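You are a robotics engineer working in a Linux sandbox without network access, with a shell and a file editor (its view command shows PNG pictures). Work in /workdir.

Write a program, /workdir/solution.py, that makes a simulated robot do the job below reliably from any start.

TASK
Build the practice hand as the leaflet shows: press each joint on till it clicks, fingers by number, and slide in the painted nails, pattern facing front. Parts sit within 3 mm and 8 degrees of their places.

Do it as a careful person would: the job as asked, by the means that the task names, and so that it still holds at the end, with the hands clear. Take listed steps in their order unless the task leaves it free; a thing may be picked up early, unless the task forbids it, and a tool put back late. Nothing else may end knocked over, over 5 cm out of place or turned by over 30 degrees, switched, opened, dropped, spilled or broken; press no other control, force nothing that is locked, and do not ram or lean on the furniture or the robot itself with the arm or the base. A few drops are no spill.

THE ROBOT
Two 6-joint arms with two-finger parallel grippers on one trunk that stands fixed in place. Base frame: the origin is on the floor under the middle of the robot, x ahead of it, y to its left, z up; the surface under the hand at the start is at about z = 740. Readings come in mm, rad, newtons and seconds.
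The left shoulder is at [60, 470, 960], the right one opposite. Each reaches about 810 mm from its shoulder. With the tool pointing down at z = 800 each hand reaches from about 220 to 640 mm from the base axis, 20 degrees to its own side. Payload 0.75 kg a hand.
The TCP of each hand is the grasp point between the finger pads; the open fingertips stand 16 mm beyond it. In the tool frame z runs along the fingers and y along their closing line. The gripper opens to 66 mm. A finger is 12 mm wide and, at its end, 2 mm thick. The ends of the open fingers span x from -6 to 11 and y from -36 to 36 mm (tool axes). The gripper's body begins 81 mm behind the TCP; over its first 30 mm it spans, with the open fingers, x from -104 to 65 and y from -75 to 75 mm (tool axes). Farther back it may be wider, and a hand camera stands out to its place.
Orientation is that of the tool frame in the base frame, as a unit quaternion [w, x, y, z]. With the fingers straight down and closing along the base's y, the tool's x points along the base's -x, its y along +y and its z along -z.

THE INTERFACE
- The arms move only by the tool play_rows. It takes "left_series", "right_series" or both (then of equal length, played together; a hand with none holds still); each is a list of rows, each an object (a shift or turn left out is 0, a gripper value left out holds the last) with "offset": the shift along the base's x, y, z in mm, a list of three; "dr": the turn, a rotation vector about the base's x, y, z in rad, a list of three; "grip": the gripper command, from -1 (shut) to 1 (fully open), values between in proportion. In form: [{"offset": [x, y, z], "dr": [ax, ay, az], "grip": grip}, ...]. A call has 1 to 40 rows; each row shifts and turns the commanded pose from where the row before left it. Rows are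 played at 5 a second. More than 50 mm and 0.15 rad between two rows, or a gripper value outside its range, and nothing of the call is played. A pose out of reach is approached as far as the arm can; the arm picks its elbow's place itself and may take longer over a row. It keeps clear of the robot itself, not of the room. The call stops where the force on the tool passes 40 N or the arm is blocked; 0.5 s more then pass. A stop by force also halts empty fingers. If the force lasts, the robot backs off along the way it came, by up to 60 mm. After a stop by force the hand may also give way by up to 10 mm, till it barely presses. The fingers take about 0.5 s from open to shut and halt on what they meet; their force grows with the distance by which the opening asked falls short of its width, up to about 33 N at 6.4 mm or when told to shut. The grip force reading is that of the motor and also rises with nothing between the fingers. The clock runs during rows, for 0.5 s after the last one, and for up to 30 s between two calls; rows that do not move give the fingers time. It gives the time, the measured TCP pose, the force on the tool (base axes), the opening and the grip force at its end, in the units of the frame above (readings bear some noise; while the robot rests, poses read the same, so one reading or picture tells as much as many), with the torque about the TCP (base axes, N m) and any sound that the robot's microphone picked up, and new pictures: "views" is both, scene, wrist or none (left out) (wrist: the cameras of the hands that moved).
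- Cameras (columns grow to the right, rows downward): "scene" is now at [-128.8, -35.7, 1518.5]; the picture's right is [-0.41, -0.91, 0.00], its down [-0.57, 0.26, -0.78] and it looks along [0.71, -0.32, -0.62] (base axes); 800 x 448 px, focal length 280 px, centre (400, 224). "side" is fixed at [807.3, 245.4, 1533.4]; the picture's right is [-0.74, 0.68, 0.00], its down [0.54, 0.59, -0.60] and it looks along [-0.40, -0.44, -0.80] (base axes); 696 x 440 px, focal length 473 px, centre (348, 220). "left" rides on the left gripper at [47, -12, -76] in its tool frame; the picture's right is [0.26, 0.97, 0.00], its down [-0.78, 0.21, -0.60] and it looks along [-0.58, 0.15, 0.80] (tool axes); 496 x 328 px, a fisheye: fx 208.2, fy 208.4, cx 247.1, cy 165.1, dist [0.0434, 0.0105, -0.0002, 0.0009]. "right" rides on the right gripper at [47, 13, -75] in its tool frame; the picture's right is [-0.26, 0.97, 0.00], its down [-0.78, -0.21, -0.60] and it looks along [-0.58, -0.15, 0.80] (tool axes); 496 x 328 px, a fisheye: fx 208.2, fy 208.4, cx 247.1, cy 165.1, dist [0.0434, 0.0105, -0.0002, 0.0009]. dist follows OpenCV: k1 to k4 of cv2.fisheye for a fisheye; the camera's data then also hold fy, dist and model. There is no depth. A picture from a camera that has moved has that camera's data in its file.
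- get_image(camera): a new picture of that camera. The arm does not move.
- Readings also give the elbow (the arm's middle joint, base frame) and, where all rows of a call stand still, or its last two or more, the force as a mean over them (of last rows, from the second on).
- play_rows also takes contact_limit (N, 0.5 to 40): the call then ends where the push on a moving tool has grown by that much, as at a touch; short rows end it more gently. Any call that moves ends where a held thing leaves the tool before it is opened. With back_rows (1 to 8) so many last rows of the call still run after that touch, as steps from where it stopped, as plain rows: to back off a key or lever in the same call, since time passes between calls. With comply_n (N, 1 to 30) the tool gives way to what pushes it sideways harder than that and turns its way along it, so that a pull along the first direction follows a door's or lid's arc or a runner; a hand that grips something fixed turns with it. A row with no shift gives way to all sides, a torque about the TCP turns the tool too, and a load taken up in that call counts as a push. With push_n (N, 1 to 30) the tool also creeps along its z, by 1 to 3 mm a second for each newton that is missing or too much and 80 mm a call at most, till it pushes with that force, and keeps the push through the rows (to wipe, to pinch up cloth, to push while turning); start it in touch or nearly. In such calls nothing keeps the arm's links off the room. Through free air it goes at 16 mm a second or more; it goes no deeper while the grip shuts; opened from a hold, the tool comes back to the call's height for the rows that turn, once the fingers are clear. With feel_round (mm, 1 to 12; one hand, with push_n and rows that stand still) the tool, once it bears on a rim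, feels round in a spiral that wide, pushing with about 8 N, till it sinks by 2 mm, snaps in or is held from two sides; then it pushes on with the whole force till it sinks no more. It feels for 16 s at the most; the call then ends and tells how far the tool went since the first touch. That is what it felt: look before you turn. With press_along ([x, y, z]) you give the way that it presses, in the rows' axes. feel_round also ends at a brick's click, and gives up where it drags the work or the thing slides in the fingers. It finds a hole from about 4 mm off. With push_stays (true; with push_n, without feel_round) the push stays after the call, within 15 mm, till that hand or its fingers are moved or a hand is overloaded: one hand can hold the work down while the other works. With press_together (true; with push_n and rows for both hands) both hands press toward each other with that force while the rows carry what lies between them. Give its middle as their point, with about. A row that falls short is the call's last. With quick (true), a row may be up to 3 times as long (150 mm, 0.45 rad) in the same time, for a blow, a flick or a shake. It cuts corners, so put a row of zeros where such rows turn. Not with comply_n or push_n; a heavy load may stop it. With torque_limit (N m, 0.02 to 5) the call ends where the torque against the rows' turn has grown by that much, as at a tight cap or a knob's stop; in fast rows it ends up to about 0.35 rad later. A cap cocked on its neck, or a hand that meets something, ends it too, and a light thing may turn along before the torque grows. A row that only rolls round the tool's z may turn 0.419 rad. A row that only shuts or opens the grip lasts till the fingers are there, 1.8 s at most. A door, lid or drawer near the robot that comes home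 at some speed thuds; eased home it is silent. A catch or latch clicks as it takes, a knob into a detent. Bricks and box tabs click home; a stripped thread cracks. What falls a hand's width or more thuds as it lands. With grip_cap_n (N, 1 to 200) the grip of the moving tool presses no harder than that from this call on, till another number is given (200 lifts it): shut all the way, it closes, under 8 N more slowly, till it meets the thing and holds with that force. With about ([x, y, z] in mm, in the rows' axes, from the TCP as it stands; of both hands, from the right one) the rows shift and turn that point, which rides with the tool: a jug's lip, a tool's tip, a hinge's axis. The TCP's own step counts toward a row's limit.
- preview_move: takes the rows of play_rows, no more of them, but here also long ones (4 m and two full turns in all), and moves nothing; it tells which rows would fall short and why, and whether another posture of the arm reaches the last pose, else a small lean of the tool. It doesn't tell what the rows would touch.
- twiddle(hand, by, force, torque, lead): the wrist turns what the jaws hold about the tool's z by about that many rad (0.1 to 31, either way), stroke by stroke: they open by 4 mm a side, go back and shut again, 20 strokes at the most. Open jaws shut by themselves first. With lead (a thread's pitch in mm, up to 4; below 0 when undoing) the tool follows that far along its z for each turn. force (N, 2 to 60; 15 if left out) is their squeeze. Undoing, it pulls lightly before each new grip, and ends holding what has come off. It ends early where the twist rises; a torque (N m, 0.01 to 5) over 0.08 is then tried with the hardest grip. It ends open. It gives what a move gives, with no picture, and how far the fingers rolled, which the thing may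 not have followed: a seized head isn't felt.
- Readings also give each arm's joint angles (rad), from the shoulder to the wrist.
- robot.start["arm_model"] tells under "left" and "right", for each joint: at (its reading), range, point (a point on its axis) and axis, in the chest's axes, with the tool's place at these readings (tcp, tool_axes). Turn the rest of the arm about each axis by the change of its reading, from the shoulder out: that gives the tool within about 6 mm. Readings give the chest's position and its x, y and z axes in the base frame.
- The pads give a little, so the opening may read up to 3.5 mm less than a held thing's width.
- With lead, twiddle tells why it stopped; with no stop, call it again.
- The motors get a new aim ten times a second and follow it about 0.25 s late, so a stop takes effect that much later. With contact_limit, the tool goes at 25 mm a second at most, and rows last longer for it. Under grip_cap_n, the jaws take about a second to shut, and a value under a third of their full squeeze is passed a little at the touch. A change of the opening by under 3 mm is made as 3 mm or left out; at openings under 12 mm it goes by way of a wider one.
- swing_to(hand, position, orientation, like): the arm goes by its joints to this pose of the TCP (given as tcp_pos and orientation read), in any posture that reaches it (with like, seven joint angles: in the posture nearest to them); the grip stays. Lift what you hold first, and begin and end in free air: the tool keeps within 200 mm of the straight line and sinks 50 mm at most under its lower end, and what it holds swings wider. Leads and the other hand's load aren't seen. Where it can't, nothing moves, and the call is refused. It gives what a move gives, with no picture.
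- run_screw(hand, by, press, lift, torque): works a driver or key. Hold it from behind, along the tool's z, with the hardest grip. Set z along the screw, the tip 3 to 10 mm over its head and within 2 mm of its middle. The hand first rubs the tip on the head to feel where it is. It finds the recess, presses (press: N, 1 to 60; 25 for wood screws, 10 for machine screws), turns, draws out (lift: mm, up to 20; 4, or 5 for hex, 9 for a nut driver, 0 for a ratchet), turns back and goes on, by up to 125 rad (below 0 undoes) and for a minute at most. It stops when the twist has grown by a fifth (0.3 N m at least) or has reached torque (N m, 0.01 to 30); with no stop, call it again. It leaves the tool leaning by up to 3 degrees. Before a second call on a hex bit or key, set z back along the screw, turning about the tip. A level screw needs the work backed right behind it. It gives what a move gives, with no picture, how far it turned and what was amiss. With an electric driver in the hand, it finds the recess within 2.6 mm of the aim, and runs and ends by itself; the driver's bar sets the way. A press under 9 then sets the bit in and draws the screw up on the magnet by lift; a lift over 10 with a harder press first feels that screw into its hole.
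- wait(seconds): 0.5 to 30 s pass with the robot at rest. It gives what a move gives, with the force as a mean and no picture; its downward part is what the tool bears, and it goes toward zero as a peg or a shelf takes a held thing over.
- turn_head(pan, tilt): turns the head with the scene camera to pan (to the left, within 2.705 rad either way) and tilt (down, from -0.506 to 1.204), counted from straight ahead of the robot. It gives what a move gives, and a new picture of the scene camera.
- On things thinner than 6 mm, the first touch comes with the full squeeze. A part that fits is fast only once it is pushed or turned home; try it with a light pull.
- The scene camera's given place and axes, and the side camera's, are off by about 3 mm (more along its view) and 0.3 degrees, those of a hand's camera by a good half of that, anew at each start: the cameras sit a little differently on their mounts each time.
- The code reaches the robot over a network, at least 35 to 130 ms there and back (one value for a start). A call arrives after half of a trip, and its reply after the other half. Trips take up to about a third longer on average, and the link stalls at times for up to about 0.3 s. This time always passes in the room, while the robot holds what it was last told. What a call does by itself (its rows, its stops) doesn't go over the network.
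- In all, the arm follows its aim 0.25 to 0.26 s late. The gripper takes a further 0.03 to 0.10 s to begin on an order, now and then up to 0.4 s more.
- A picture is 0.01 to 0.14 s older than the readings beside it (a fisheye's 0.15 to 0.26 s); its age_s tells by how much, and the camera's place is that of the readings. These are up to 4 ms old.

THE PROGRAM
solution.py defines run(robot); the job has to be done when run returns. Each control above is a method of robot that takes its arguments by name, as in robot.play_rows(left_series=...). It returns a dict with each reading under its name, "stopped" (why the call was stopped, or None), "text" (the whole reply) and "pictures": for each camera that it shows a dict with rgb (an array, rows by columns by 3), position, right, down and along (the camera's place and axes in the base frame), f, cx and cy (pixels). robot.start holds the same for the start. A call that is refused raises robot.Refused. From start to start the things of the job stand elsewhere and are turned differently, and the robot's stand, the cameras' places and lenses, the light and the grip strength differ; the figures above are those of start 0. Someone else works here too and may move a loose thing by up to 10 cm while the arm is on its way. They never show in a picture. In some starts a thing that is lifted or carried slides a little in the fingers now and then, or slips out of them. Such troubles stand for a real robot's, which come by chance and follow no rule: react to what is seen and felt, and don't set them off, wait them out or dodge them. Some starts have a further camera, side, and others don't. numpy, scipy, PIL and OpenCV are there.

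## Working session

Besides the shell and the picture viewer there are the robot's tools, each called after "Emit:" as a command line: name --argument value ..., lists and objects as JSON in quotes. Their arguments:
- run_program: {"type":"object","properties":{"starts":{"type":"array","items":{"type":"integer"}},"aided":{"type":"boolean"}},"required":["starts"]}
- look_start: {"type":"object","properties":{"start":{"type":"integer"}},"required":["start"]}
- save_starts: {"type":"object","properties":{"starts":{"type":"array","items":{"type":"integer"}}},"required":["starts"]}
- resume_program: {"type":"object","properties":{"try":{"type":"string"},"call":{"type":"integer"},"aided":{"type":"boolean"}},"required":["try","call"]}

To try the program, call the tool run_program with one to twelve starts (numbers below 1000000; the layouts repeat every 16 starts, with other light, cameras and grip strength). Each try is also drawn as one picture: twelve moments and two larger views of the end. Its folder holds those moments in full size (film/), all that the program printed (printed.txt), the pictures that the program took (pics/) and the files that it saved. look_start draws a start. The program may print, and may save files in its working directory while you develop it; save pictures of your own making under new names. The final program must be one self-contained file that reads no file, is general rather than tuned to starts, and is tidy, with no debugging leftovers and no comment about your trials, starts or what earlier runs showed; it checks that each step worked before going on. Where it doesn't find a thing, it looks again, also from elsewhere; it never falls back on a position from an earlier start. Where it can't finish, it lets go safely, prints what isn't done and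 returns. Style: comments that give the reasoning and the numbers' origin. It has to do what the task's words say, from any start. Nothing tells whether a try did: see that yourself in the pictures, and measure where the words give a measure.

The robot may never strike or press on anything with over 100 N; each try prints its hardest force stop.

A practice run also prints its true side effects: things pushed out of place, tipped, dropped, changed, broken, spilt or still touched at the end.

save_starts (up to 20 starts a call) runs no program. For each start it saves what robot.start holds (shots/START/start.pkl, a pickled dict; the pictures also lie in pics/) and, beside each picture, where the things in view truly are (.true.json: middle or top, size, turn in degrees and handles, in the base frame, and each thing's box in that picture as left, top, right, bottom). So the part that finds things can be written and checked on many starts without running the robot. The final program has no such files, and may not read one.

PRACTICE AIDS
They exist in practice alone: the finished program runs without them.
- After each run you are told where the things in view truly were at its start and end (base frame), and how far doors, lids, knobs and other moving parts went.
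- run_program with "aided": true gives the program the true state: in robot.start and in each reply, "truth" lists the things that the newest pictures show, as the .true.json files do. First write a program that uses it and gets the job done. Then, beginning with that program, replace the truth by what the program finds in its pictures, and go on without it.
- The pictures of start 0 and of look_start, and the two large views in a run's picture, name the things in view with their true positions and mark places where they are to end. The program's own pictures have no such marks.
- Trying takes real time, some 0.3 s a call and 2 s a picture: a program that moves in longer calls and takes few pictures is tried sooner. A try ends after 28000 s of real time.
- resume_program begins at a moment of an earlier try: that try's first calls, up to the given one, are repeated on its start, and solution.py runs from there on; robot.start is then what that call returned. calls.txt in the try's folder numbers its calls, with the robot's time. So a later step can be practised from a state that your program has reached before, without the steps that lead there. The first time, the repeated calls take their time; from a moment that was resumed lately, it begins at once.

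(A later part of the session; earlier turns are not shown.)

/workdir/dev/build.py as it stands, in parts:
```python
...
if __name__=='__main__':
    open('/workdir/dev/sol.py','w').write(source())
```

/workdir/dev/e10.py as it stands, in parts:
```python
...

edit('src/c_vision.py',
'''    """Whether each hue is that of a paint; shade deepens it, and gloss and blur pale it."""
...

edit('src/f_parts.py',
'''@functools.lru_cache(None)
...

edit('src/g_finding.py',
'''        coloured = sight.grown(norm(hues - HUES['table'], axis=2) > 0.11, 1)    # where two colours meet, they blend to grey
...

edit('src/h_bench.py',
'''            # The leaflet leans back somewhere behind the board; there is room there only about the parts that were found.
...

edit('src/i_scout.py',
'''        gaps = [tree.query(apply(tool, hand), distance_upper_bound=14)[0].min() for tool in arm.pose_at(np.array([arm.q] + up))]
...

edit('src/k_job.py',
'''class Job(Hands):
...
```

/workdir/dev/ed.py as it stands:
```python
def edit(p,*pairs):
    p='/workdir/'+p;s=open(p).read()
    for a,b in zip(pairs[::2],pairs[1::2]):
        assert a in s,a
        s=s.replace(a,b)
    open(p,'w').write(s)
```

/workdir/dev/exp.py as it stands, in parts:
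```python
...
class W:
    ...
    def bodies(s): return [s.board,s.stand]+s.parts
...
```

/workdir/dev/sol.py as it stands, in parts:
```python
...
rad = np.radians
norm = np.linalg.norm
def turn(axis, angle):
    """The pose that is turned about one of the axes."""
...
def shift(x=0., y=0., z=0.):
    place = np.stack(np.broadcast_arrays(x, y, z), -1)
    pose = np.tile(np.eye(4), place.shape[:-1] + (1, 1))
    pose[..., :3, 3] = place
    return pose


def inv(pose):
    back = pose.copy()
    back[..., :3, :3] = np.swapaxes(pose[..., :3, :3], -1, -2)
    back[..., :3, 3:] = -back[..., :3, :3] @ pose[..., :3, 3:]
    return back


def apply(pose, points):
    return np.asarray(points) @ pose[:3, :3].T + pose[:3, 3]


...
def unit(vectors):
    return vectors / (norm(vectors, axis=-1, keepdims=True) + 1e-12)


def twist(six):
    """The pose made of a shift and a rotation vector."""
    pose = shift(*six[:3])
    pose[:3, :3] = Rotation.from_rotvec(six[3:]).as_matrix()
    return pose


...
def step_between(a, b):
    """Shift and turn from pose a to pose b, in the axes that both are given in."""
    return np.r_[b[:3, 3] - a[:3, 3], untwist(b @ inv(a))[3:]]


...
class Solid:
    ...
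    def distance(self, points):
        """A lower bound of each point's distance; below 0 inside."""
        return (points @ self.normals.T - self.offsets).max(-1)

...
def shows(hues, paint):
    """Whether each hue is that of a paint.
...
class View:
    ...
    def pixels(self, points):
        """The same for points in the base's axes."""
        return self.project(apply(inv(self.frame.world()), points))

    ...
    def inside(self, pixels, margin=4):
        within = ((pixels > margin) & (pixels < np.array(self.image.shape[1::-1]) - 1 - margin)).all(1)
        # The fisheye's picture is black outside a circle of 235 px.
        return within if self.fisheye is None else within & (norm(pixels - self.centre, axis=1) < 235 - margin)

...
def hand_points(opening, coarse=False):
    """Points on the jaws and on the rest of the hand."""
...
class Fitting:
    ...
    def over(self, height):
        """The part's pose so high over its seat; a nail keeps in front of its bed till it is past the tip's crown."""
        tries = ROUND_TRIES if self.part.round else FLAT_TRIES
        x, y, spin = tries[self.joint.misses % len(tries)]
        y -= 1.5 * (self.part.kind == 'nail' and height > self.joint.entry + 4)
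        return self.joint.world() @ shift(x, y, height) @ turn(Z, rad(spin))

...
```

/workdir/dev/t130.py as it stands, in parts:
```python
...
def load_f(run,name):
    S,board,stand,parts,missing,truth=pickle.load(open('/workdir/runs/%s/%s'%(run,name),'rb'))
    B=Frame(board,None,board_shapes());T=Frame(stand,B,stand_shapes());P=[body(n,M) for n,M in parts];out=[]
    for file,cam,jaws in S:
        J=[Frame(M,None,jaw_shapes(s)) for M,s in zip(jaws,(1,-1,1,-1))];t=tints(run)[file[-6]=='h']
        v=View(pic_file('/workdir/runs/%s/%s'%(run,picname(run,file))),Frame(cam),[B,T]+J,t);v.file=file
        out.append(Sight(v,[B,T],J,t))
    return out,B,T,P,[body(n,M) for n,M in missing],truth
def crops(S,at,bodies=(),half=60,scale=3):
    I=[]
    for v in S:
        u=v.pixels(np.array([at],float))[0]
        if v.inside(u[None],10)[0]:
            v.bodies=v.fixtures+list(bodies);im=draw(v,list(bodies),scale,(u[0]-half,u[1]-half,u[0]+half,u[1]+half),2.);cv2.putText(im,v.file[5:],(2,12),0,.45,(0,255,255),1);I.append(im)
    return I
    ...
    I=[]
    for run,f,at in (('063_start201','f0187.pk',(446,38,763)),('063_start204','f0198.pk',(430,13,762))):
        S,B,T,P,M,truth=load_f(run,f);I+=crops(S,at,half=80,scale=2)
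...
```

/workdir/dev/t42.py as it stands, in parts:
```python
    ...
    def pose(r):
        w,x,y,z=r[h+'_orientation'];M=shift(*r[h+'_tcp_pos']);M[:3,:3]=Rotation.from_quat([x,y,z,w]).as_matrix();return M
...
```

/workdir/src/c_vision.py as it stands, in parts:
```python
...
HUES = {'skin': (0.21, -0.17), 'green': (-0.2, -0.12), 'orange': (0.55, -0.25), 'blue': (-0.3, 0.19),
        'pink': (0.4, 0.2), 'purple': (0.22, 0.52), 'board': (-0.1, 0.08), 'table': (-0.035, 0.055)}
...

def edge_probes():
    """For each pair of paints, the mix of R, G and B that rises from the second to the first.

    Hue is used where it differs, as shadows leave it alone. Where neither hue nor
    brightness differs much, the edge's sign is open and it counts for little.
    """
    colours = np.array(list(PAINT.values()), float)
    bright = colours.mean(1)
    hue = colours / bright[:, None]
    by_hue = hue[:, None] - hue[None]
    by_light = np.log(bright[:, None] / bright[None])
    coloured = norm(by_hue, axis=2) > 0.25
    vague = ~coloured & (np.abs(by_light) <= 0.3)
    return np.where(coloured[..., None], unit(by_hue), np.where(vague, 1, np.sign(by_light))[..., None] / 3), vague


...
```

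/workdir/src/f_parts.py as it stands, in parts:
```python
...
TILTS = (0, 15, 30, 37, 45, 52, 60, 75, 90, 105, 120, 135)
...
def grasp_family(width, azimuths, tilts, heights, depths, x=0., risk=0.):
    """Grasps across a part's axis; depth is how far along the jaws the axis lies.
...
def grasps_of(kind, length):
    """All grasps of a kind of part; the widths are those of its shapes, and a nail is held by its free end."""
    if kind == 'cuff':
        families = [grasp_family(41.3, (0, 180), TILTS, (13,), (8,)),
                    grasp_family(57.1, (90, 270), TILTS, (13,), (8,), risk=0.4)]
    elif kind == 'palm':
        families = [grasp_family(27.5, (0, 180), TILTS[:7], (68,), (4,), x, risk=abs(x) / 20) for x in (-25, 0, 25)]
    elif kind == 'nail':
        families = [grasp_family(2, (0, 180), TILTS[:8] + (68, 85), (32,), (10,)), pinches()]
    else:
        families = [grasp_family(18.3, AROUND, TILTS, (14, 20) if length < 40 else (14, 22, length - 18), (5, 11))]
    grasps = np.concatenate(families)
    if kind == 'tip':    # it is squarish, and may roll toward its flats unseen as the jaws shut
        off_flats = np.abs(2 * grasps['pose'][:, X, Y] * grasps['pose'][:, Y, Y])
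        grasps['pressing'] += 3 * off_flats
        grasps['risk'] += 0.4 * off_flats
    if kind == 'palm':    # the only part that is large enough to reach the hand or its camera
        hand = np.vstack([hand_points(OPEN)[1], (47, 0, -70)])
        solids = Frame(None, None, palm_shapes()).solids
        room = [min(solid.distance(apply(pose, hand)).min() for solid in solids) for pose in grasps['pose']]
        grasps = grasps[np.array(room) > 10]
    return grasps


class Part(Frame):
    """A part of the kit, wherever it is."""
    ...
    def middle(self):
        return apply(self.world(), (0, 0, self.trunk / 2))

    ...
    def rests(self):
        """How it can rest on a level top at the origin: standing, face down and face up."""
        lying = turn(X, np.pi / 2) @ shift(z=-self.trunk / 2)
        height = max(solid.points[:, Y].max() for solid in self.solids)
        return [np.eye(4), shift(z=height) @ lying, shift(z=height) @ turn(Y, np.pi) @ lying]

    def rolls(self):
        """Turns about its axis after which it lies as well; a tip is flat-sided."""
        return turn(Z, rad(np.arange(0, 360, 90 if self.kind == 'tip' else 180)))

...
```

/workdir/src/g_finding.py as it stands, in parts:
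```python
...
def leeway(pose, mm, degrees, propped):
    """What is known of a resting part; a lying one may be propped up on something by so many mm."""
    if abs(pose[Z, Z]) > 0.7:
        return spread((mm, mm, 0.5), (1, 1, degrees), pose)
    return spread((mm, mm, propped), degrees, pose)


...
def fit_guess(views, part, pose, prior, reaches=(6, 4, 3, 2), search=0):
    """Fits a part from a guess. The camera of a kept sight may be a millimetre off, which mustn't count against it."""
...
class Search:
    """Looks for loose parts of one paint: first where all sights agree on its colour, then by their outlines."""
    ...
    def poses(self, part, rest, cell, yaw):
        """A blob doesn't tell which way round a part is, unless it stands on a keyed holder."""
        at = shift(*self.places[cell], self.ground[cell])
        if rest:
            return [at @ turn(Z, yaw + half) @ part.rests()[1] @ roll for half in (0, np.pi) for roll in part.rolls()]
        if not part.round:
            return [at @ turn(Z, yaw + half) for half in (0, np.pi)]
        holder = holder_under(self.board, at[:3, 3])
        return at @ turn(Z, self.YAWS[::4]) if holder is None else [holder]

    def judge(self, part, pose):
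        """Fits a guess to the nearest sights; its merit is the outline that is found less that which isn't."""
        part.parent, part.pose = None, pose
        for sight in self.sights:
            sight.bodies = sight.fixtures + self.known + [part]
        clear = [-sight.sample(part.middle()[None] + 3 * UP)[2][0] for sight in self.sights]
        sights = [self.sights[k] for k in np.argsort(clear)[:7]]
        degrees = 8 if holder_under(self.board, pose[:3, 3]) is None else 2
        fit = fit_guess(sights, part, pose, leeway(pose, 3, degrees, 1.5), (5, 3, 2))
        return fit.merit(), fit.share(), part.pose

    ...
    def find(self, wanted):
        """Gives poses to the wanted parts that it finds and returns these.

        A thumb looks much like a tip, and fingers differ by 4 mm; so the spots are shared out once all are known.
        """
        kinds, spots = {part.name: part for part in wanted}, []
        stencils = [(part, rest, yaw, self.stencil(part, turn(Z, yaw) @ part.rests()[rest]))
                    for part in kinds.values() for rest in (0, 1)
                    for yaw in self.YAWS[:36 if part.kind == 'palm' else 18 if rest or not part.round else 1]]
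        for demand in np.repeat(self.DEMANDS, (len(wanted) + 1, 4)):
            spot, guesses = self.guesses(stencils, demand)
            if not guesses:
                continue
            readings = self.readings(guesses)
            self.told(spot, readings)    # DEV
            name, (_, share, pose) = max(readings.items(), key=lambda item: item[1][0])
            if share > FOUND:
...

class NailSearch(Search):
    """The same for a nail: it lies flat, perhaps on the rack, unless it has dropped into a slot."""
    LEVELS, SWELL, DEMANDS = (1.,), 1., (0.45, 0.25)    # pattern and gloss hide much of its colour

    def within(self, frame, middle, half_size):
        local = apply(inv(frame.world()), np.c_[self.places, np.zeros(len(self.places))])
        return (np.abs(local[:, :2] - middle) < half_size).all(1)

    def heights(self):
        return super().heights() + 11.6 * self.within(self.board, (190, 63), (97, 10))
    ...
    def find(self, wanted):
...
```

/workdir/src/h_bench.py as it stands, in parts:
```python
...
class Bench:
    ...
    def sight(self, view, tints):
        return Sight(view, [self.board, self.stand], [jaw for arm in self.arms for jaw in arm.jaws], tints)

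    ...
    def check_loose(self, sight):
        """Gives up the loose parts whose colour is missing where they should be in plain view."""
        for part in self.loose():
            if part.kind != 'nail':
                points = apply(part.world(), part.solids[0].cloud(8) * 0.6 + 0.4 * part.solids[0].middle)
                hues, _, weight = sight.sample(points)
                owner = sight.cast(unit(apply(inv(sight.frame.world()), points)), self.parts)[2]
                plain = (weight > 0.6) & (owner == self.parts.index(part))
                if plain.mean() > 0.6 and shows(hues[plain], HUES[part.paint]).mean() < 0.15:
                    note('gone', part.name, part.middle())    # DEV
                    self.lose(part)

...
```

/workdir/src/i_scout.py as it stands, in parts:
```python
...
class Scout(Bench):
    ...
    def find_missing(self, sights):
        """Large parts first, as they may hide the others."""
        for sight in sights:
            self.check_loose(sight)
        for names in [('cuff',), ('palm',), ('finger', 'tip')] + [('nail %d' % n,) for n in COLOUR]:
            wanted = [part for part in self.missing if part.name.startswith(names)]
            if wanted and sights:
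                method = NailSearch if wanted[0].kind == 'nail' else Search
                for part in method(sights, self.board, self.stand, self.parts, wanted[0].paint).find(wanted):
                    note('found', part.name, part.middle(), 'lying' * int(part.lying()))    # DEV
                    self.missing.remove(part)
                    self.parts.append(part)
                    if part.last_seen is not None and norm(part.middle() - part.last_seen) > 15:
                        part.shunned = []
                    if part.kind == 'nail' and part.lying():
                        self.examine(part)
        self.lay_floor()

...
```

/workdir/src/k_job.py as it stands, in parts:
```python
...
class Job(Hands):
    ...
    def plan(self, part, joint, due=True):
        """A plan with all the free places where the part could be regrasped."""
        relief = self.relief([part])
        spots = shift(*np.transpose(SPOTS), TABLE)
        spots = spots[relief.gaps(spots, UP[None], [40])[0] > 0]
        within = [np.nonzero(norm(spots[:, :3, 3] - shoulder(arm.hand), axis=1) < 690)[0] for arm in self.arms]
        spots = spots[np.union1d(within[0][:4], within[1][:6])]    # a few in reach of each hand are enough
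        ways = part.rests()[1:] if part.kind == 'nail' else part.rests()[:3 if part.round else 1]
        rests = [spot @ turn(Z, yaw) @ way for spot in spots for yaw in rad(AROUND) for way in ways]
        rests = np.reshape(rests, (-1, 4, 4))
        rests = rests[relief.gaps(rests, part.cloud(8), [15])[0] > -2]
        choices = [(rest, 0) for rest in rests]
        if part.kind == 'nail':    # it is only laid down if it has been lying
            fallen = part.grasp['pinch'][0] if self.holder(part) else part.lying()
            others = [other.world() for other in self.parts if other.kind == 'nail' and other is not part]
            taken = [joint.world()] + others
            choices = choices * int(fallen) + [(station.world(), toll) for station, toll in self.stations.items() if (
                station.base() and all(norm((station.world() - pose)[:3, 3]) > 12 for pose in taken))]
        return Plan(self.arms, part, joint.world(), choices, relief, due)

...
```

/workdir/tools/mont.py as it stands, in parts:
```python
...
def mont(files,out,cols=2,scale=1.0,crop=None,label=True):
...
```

View /workdir/v/a.png

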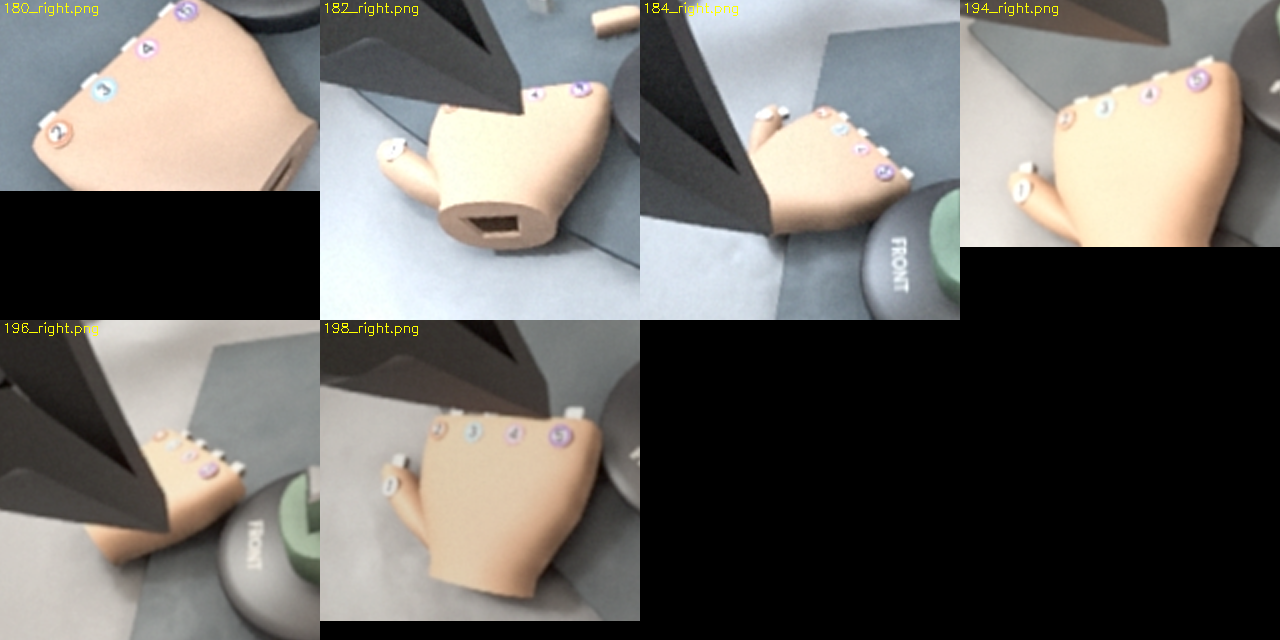

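View /workdir/v/b.png

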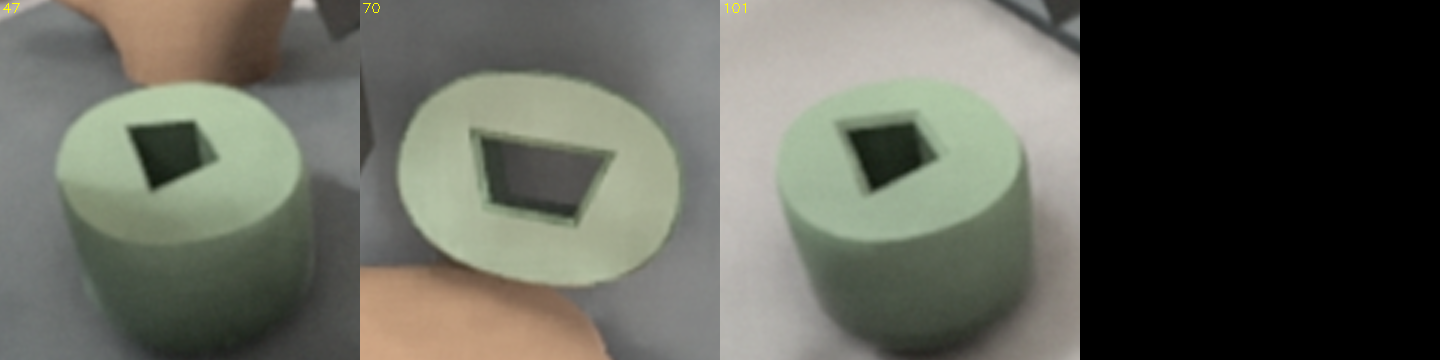

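```bash
cd /workdir; cat > dev/e11.py <<'EOF'
import sys; sys.path.insert(0,'/workdir/dev')
from ed import edit
edit('src/f_parts.py',
'''    if kind == 'cuff':
        families = [grasp_family(41.3, (0, 180), TILTS, (13,), (8,)),
                    grasp_family(57.1, (90, 270), TILTS, (13,), (8,), risk=0.4)]
    elif kind == 'palm':
        families = [grasp_family(27.5, (0, 180), TILTS[:7], (68,), (4,), x, risk=abs(x) / 20) for x in (-25, 0, 25)]
''','''    if kind == 'cuff':    # the last two are for one that has landed upside down
        families = [grasp_family(width, azimuths, tilts, (height,), (8,), risk=risk)
                    for tilts, height in ((TILTS, 13), (180 - np.array(TILTS[:7]), 8.7))
                    for width, azimuths, risk in ((41.3, (0, 180), 0), (57.1, (90, 270), 0.4))]
    elif kind == 'palm':
        # Lying, it is too wide for the jaws but at its oval wrist and across two pegs; by these it can be stood up.
        families = [grasp_family(34.5, (90, 270), TILTS[2:7], (90,), (11,), x, 1.5 + abs(x) / 20) for x in (-25.5, 0, 25.5)]
        for family in families:
            family['pressing'] = np.inf
        families += [grasp_family(width, (90 + askew, 270 + askew), TILTS[8:], (3,), (8,), risk=2 + abs(askew) / 30)
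                     for askew, width in ((0, 56), (15, 55), (-15, 55), (30, 52), (-30, 52))]
        families += [grasp_family(27.5, (0, 180), TILTS[:7], (68,), (4,), x, risk=abs(x) / 20) for x in (-25, 0, 25)]
''',
'''        """How it can rest on a level top at the origin: standing, face down and face up."""
        lying = turn(X, np.pi / 2) @ shift(z=-self.trunk / 2)
        height = max(solid.points[:, Y].max() for solid in self.solids)
        return [np.eye(4), shift(z=height) @ lying, shift(z=height) @ turn(Y, np.pi) @ lying]
''','''        """How it can rest on a level top at the origin: standing, face down, face up and, the cuff, upside down."""
        lying = turn(X, np.pi / 2) @ shift(z=-self.trunk / 2)
        raised = shift(z=max(solid.points[:, Y].max() for solid in self.solids))
        if self.kind == 'palm':    # each face tapers by 5 degrees, from 31 mm below its middle on
            raised = raised @ shift(z=-2.7) @ turn(X, rad(5))
        inverted = [shift(z=self.trunk) @ turn(Y, np.pi)] * (self.kind == 'cuff')
        return [np.eye(4), raised @ lying, raised @ turn(Y, np.pi) @ lying] + inverted
''')
edit('src/g_finding.py',
"@ part.rests()[1] @ roll for half in (0, np.pi) for roll in part.rolls()]",
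"@ part.rests()[rest] @ roll\n                    for half in (0, np.pi) for roll in part.rolls()]",
'''        fit = fit_guess(sights, part, pose, leeway(pose, 3, degrees, 1.5), (5, 3, 2))
''','''        if part.kind == 'palm' and part.lying():    # it is so large that it mostly lies propped up on something
            part.pose = fit_guess(sights, part, pose, leeway(pose, 10, 20, 10), (24, 16, 12, 8)).bodies[0].pose
        fit = fit_guess(sights, part, part.pose, leeway(part.pose, 3, degrees, 1.5), (5, 3, 2))
''',
"for part in kinds.values() for rest in (0, 1)\n","for part in kinds.values() for rest in range(3 if part.kind == 'palm' else 2)\n")
edit('src/g_finding.py',"            part.pose = fit_guess(sights, part, pose, leeway(pose, 10, 20, 10), (24, 16, 12, 8)).bodies[0].pose\n","            fit_guess(sights, part, pose, leeway(pose, 10, 20, 10), (24, 16, 12, 8))\n")
edit('src/k_job.py',
'''        ways = part.rests()[1:] if part.kind == 'nail' else part.rests()[:3 if part.round else 1]
''','''        # A nail can't stand on the table; cuff and palm are only laid down if they may have fallen over.
        ways = part.rests()[1:] if part.kind == 'nail' else part.rests()[:None if part.round or part.losses else 1]
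''')
EOF
python dev/e11.py; python dev/build.py; cat > dev/t131.py <<'EOF'
from t130 import *
I=[]
for run,f in (('063_start201','f0187.pk'),('063_start204','f0198.pk')):
    S,B,T,P,M,truth=load_f(run,f);t=time.time()
    s=Search(S,B,T,P,'skin');F=s.find([Part('palm')]);print(run,'%.1fs'%(time.time()-t),[(apply(p.pose,(-16,0,47)),p.pose[2,:3]) for p in F],[t for t in truth if 'palm' in t['name']])
    if F:
        p=F[0];I+=crops(S,p.middle(),[p],half=90,scale=2);good=p.pose
        rng=np.random.default_rng(0);res=[]
        for k in range(12):
            m=shift(z=42);g=good@m@twist(np.r_[unit(rng.normal(size=3))*20,unit(rng.normal(size=3))*rad(25)])@inv(m)
            me,sh,po=s.judge(p,g);res.append('%.2f/%.0f'%(sh,norm(step_between(po@m,good@m)[:3])))
        print(res)
mont(I,'/workdir/v/a.png',4)
# the jaws against the palm itself
p=Part('palm')
for g in p.grasps:
    if g['width']>30:
        d=[min(s.distance(apply(g['pose'],hand_points(w)[0])).min() for s in p.solids) for w in (g['opening'],g['width'])]
        z=g['pose'][:3,2]
        if z[1]>0 and abs(g['pose'][0,3])<20: print(g['width'],'az %.0f tilt %.0f'%(np.degrees(np.arctan2(z[1],z[0])),np.degrees(np.arccos(-z[2]))),'cam %+.1f'%g['pose'][2,0],np.array(d))
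EOF
cd dev; python t131.py
```

```text
   spot [470.  12.] palm -506 0.04
   spot [794. -10.] palm -162 0.14
   spot [ 798. -184.] palm -147 0.11
   spot [790. -58.] palm -69 0.16
   spot [428.   8.] palm -377 0.03
   spot [ 798. -130.] palm -121 0.09
063_start201 13.2s [] [{'name': 'practice palm', 'centre': [446.0, 38.0, 763.0], 'size': [135.0, 37.0, 94.0], 'yaw': -56.0, 'tilt': 95, 'foot_top_z': [741.0, 786.0]}]
   spot [454. -28.] palm -648 0.04
063_start204 13.0s [] [{'name': 'practice palm', 'centre': [430.0, 13.0, 762.0], 'size': [135.0, 37.0, 94.0], 'yaw': -50.0, 'tilt': 83, 'foot_top_z': [726.0, 797.0]}]Traceback (most recent call last):
  File "/workdir/dev/t131.py", line 13, in <module>
    mont(I,'/workdir/v/a.png',4)
    ~~~~^^^^^^^^^^^^^^^^^^^^^^^^
  File "/workdir/tools/mont.py", line 10, in mont
    h=max(i.shape[0] for i in ims);w=max(i.shape[1] for i in ims)
ValueError: max() iterable argument is empty
```

View /workdir/v/a.png

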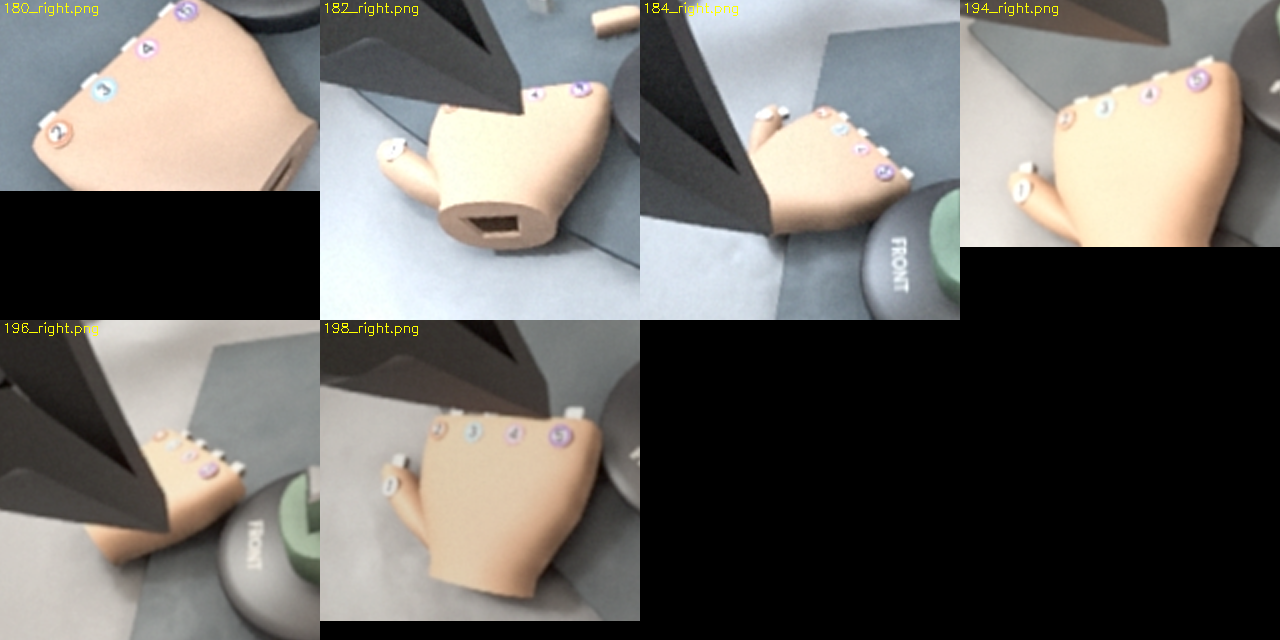

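```bash
cd /workdir/dev; cat > t132.py <<'EOF'
from t130 import *
I=[]
for run,f,at in (('063_start201','f0187.pk',(446,38,775)),('063_start204','f0198.pk',(430,13,775))):
    S,B,T,P,M,truth=load_f(run,f)
    for v in S:
        im=v.image[:,:,::-1].astype(np.uint8).copy();m=shows(v.hue,HUES['skin']);im[m]=im[m]*[.3,1,.3]
        u=v.pixels(np.array([at],float))[0].astype(int)
        if v.inside(u[None],5)[0]: h=v.hue[u[1],u[0]];print(v.file,v.image[u[1],u[0]],h,(h@[1,1j])/(np.array(HUES['skin'])@[1,1j]),v.tint)
        I.append(im[::-1,::-1])
mont(I,'/workdir/v/a.png',4)
EOF
python t132.py
```

```text
pics/180_right.png [252. 213. 187.] [ 0.19 -0.14] (0.8673280824537147+0.05740519051682469j) [-0.02  0.  ]
pics/182_right.png [252. 253. 222.] [ 0.02 -0.13] (0.3674769179563817-0.31798794533904284j) [-0.02  0.  ]
pics/184_right.png [255. 244. 213.] [ 0.08 -0.14] (0.5405554103932969-0.2258352496444362j) [-0.02  0.  ]
pics/194_right.png [253. 243. 202.] [-0.04 -0.09] (0.09960936050708982-0.33872928827592774j) [ 0.08 -0.1 ]
pics/196_right.png [239. 221. 186.] [ 0.   -0.08] (0.18877438582122735-0.2178607328016668j) [ 0.08 -0.1 ]
pics/198_right.png [216. 191. 158.] [ 0.04 -0.09] (0.3346101929471918-0.15896958337254719j) [ 0.08 -0.1 ]
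```

View /workdir/v/a.png

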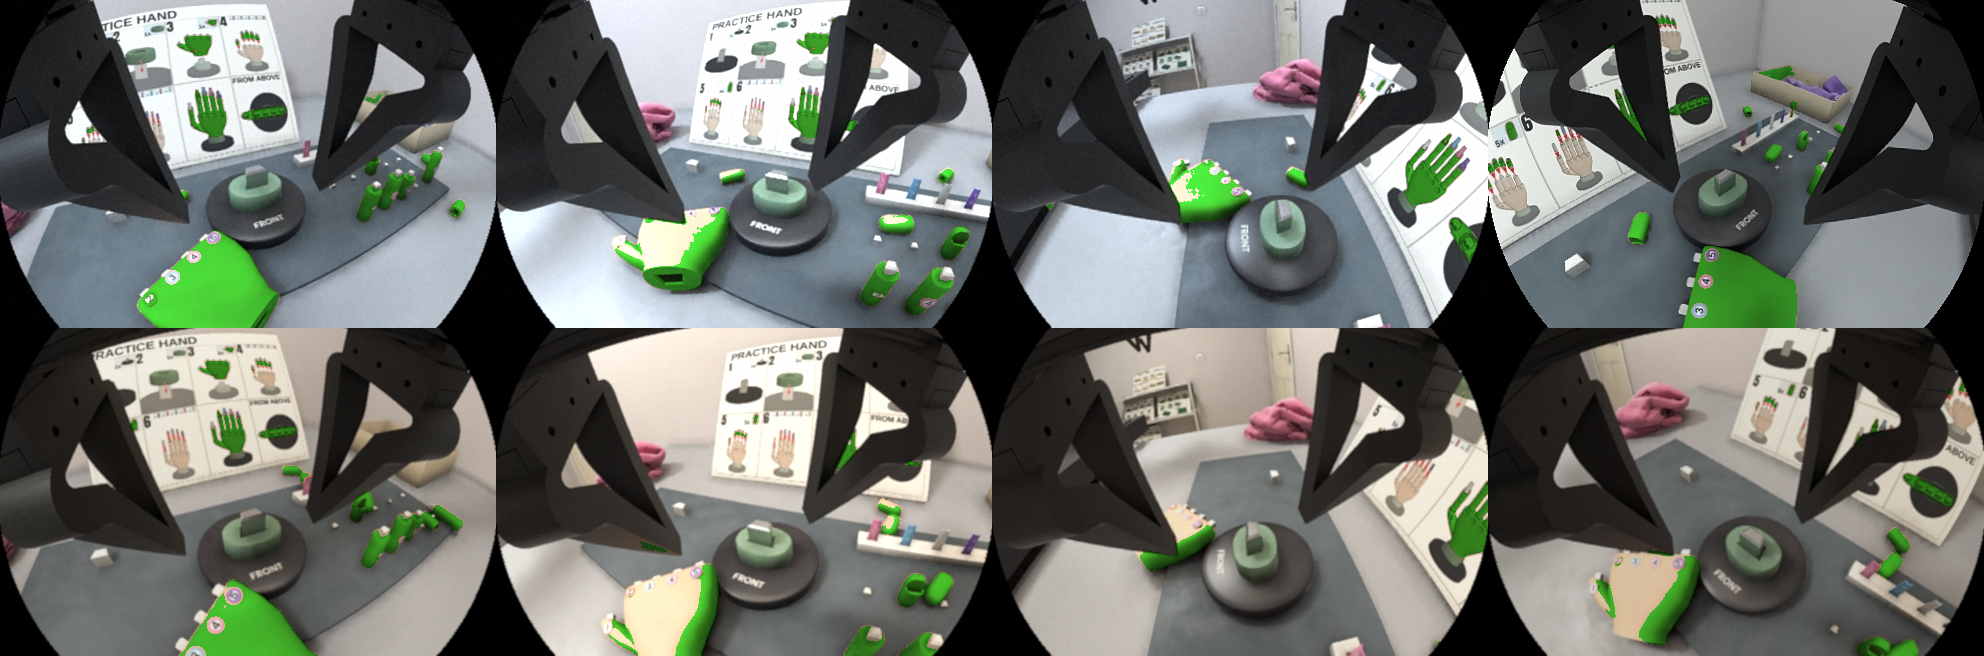

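```bash
cd /workdir; cat > dev/e12.py <<'EOF'
import sys; sys.path.insert(0,'/workdir/dev')
from ed import edit
edit('src/c_vision.py',
'''def edge_probes():
''','''def glossed(hues):
    """Whether each hue may be that of skin under a glare, which leaves a quarter of its difference from the table's."""
    way = np.subtract(HUES['skin'], HUES['table'])
    return ((hues - HUES['table']) @ way > 0.25 * way @ way) & ~shows(hues, HUES['skin'])


def edge_probes():
''')
edit('src/g_finding.py',
'''        if part.kind == 'palm' and part.lying():    # it is so large that it mostly lies propped up on something
            fit_guess(sights, part, pose, leeway(pose, 10, 20, 10), (24, 16, 12, 8))
''','''        if part.kind == 'palm' and part.lying():    # it is so large that it mostly lies propped up on something
            fit_guess(sights, part, pose, leeway(pose, 10, 20, 10), (24, 16, 12, 8))
''',
'''class NailSearch(Search):
''','''class PalmSearch(Search):
    """The same for the palm: lying, it turns a flat face to the light, and the glare mustn't count against it."""

    def sample(self, sight, points):
        hues, beam, weight = sight.sample(points)
        return shows(hues, HUES[self.paint]), beam, weight * ~glossed(hues)


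class NailSearch(Search):
''')
edit('src/i_scout.py',"method = NailSearch if wanted[0].kind == 'nail' else Search","method = {'palm': PalmSearch, 'nail': NailSearch}.get(wanted[0].kind, Search)")
edit('src/h_bench.py',"plain = (weight > 0.6) & (owner == self.parts.index(part))\n","plain = (weight > 0.6) & (owner == self.parts.index(part)) & ~(glossed(hues) & (part.kind == 'palm'))\n")
EOF
python dev/e12.py; python dev/build.py; cd dev; sed -i 's/s=Search(S/s=PalmSearch(S/' t131.py; python t131.py
```

```text
   spot [452.  22.] palm 807 0.90
063_start201 5.3s [(array([450.37,  38.11, 762.76]), array([-0.01, -1.  , -0.08]))] [{'name': 'practice palm', 'centre': [446.0, 38.0, 763.0], 'size': [135.0, 37.0, 94.0], 'yaw': -56.0, 'tilt': 95, 'foot_top_z': [741.0, 786.0]}]
['0.90/0', '0.90/0', '0.89/1', '0.90/0', '0.90/0', '0.90/0', '0.90/0', '0.31/24', '0.90/0', '0.90/0', '0.89/1', '0.90/0']
   spot [450. -22.] palm -487 0.07
   spot [ 798. -120.] palm -52 0.12
   spot [410. -20.] palm -349 0.06
063_start204 13.1s [] [{'name': 'practice palm', 'centre': [430.0, 13.0, 762.0], 'size': [135.0, 37.0, 94.0], 'yaw': -50.0, 'tilt': 83, 'foot_top_z': [726.0, 797.0]}]
34.5 az 90 tilt 30 cam -0.5 [-1.43 -1.43]
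34.5 az 90 tilt 30 cam +0.5 [-0.93 -0.93]
34.5 az 90 tilt 37 cam -0.6 [-1.5 -1.5]
34.5 az 90 tilt 37 cam +0.6 [-0.9 -0.9]
34.5 az 90 tilt 45 cam -0.7 [-1.46 -1.46]
34.5 az 90 tilt 45 cam +0.7 [-0.76 -0.76]
34.5 az 90 tilt 52 cam -0.8 [-1.33 -1.33]
34.5 az 90 tilt 52 cam +0.8 [-0.54 -0.54]
34.5 az 90 tilt 60 cam -0.9 [-1.06 -1.06]
34.5 az 90 tilt 60 cam +0.9 [-0.2 -0.2]
56.0 az 90 tilt 90 cam -1.0 [4.1  0.92]
56.0 az 90 tilt 90 cam +1.0 [5.41 1.09]
56.0 az 90 tilt 105 cam -1.0 [5.34 0.88]
56.0 az 90 tilt 105 cam +1.0 [5.38 0.9 ]
56.0 az 90 tilt 120 cam -0.9 [5.21 0.73]
56.0 az 90 tilt 120 cam +0.9 [5.14 0.9 ]
56.0 az 90 tilt 135 cam -0.7 [4.65 0.51]
56.0 az 90 tilt 135 cam +0.7 [4.13 0.4 ]
55.0 az 105 tilt 90 cam -1.0 [4.21 0.36]
55.0 az 105 tilt 90 cam +1.0 [5.18 0.99]
55.0 az 105 tilt 105 cam -1.0 [5.1  0.66]
55.0 az 105 tilt 105 cam +1.0 [5.09 0.72]
55.0 az 105 tilt 120 cam -0.9 [4.87 0.39]
55.0 az 105 tilt 120 cam +0.9 [4.56 0.33]
55.0 az 105 tilt 135 cam -0.7 [4.42 0.33]
55.0 az 105 tilt 135 cam +0.7 [4.07 0.19]
55.0 az 75 tilt 90 cam -1.0 [0.3 0.3]
55.0 az 75 tilt 90 cam +1.0 [5.18 0.99]
55.0 az 75 tilt 105 cam -1.0 [5.1  0.66]
55.0 az 75 tilt 105 cam +1.0 [5.09 0.72]
55.0 az 75 tilt 120 cam -0.9 [4.87 0.39]
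55.0 az 75 tilt 120 cam +0.9 [4.56 0.33]
55.0 az 75 tilt 135 cam -0.7 [4.42 0.33]
55.0 az 75 tilt 135 cam +0.7 [4.07 0.19]
52.0 az 120 tilt 90 cam -1.0 [ 3.54 -0.31]
52.0 az 120 tilt 90 cam +1.0 [4.85 0.59]
52.0 az 120 tilt 105 cam -1.0 [5.03 0.54]
52.0 az 120 tilt 105 cam +1.0 [4.96 0.48]
52.0 az 120 tilt 120 cam -0.9 [4.94 0.46]
52.0 az 120 tilt 120 cam +0.9 [4.71 0.4 ]
52.0 az 120 tilt 135 cam -0.7 [4.67 0.67]
52.0 az 120 tilt 135 cam +0.7 [4.43 0.53]
52.0 az 60 tilt 90 cam -1.0 [-1.56 -1.56]
52.0 az 60 tilt 90 cam +1.0 [3.59 0.59]
52.0 az 60 tilt 105 cam -1.0 [5.03 0.54]
52.0 az 60 tilt 105 cam +1.0 [4.96 0.48]
52.0 az 60 tilt 120 cam -0.9 [4.94 0.46]
52.0 az 60 tilt 120 cam +0.9 [4.71 0.4 ]
52.0 az 60 tilt 135 cam -0.7 [4.67 0.67]
52.0 az 60 tilt 135 cam +0.7 [4.43 0.53]
```

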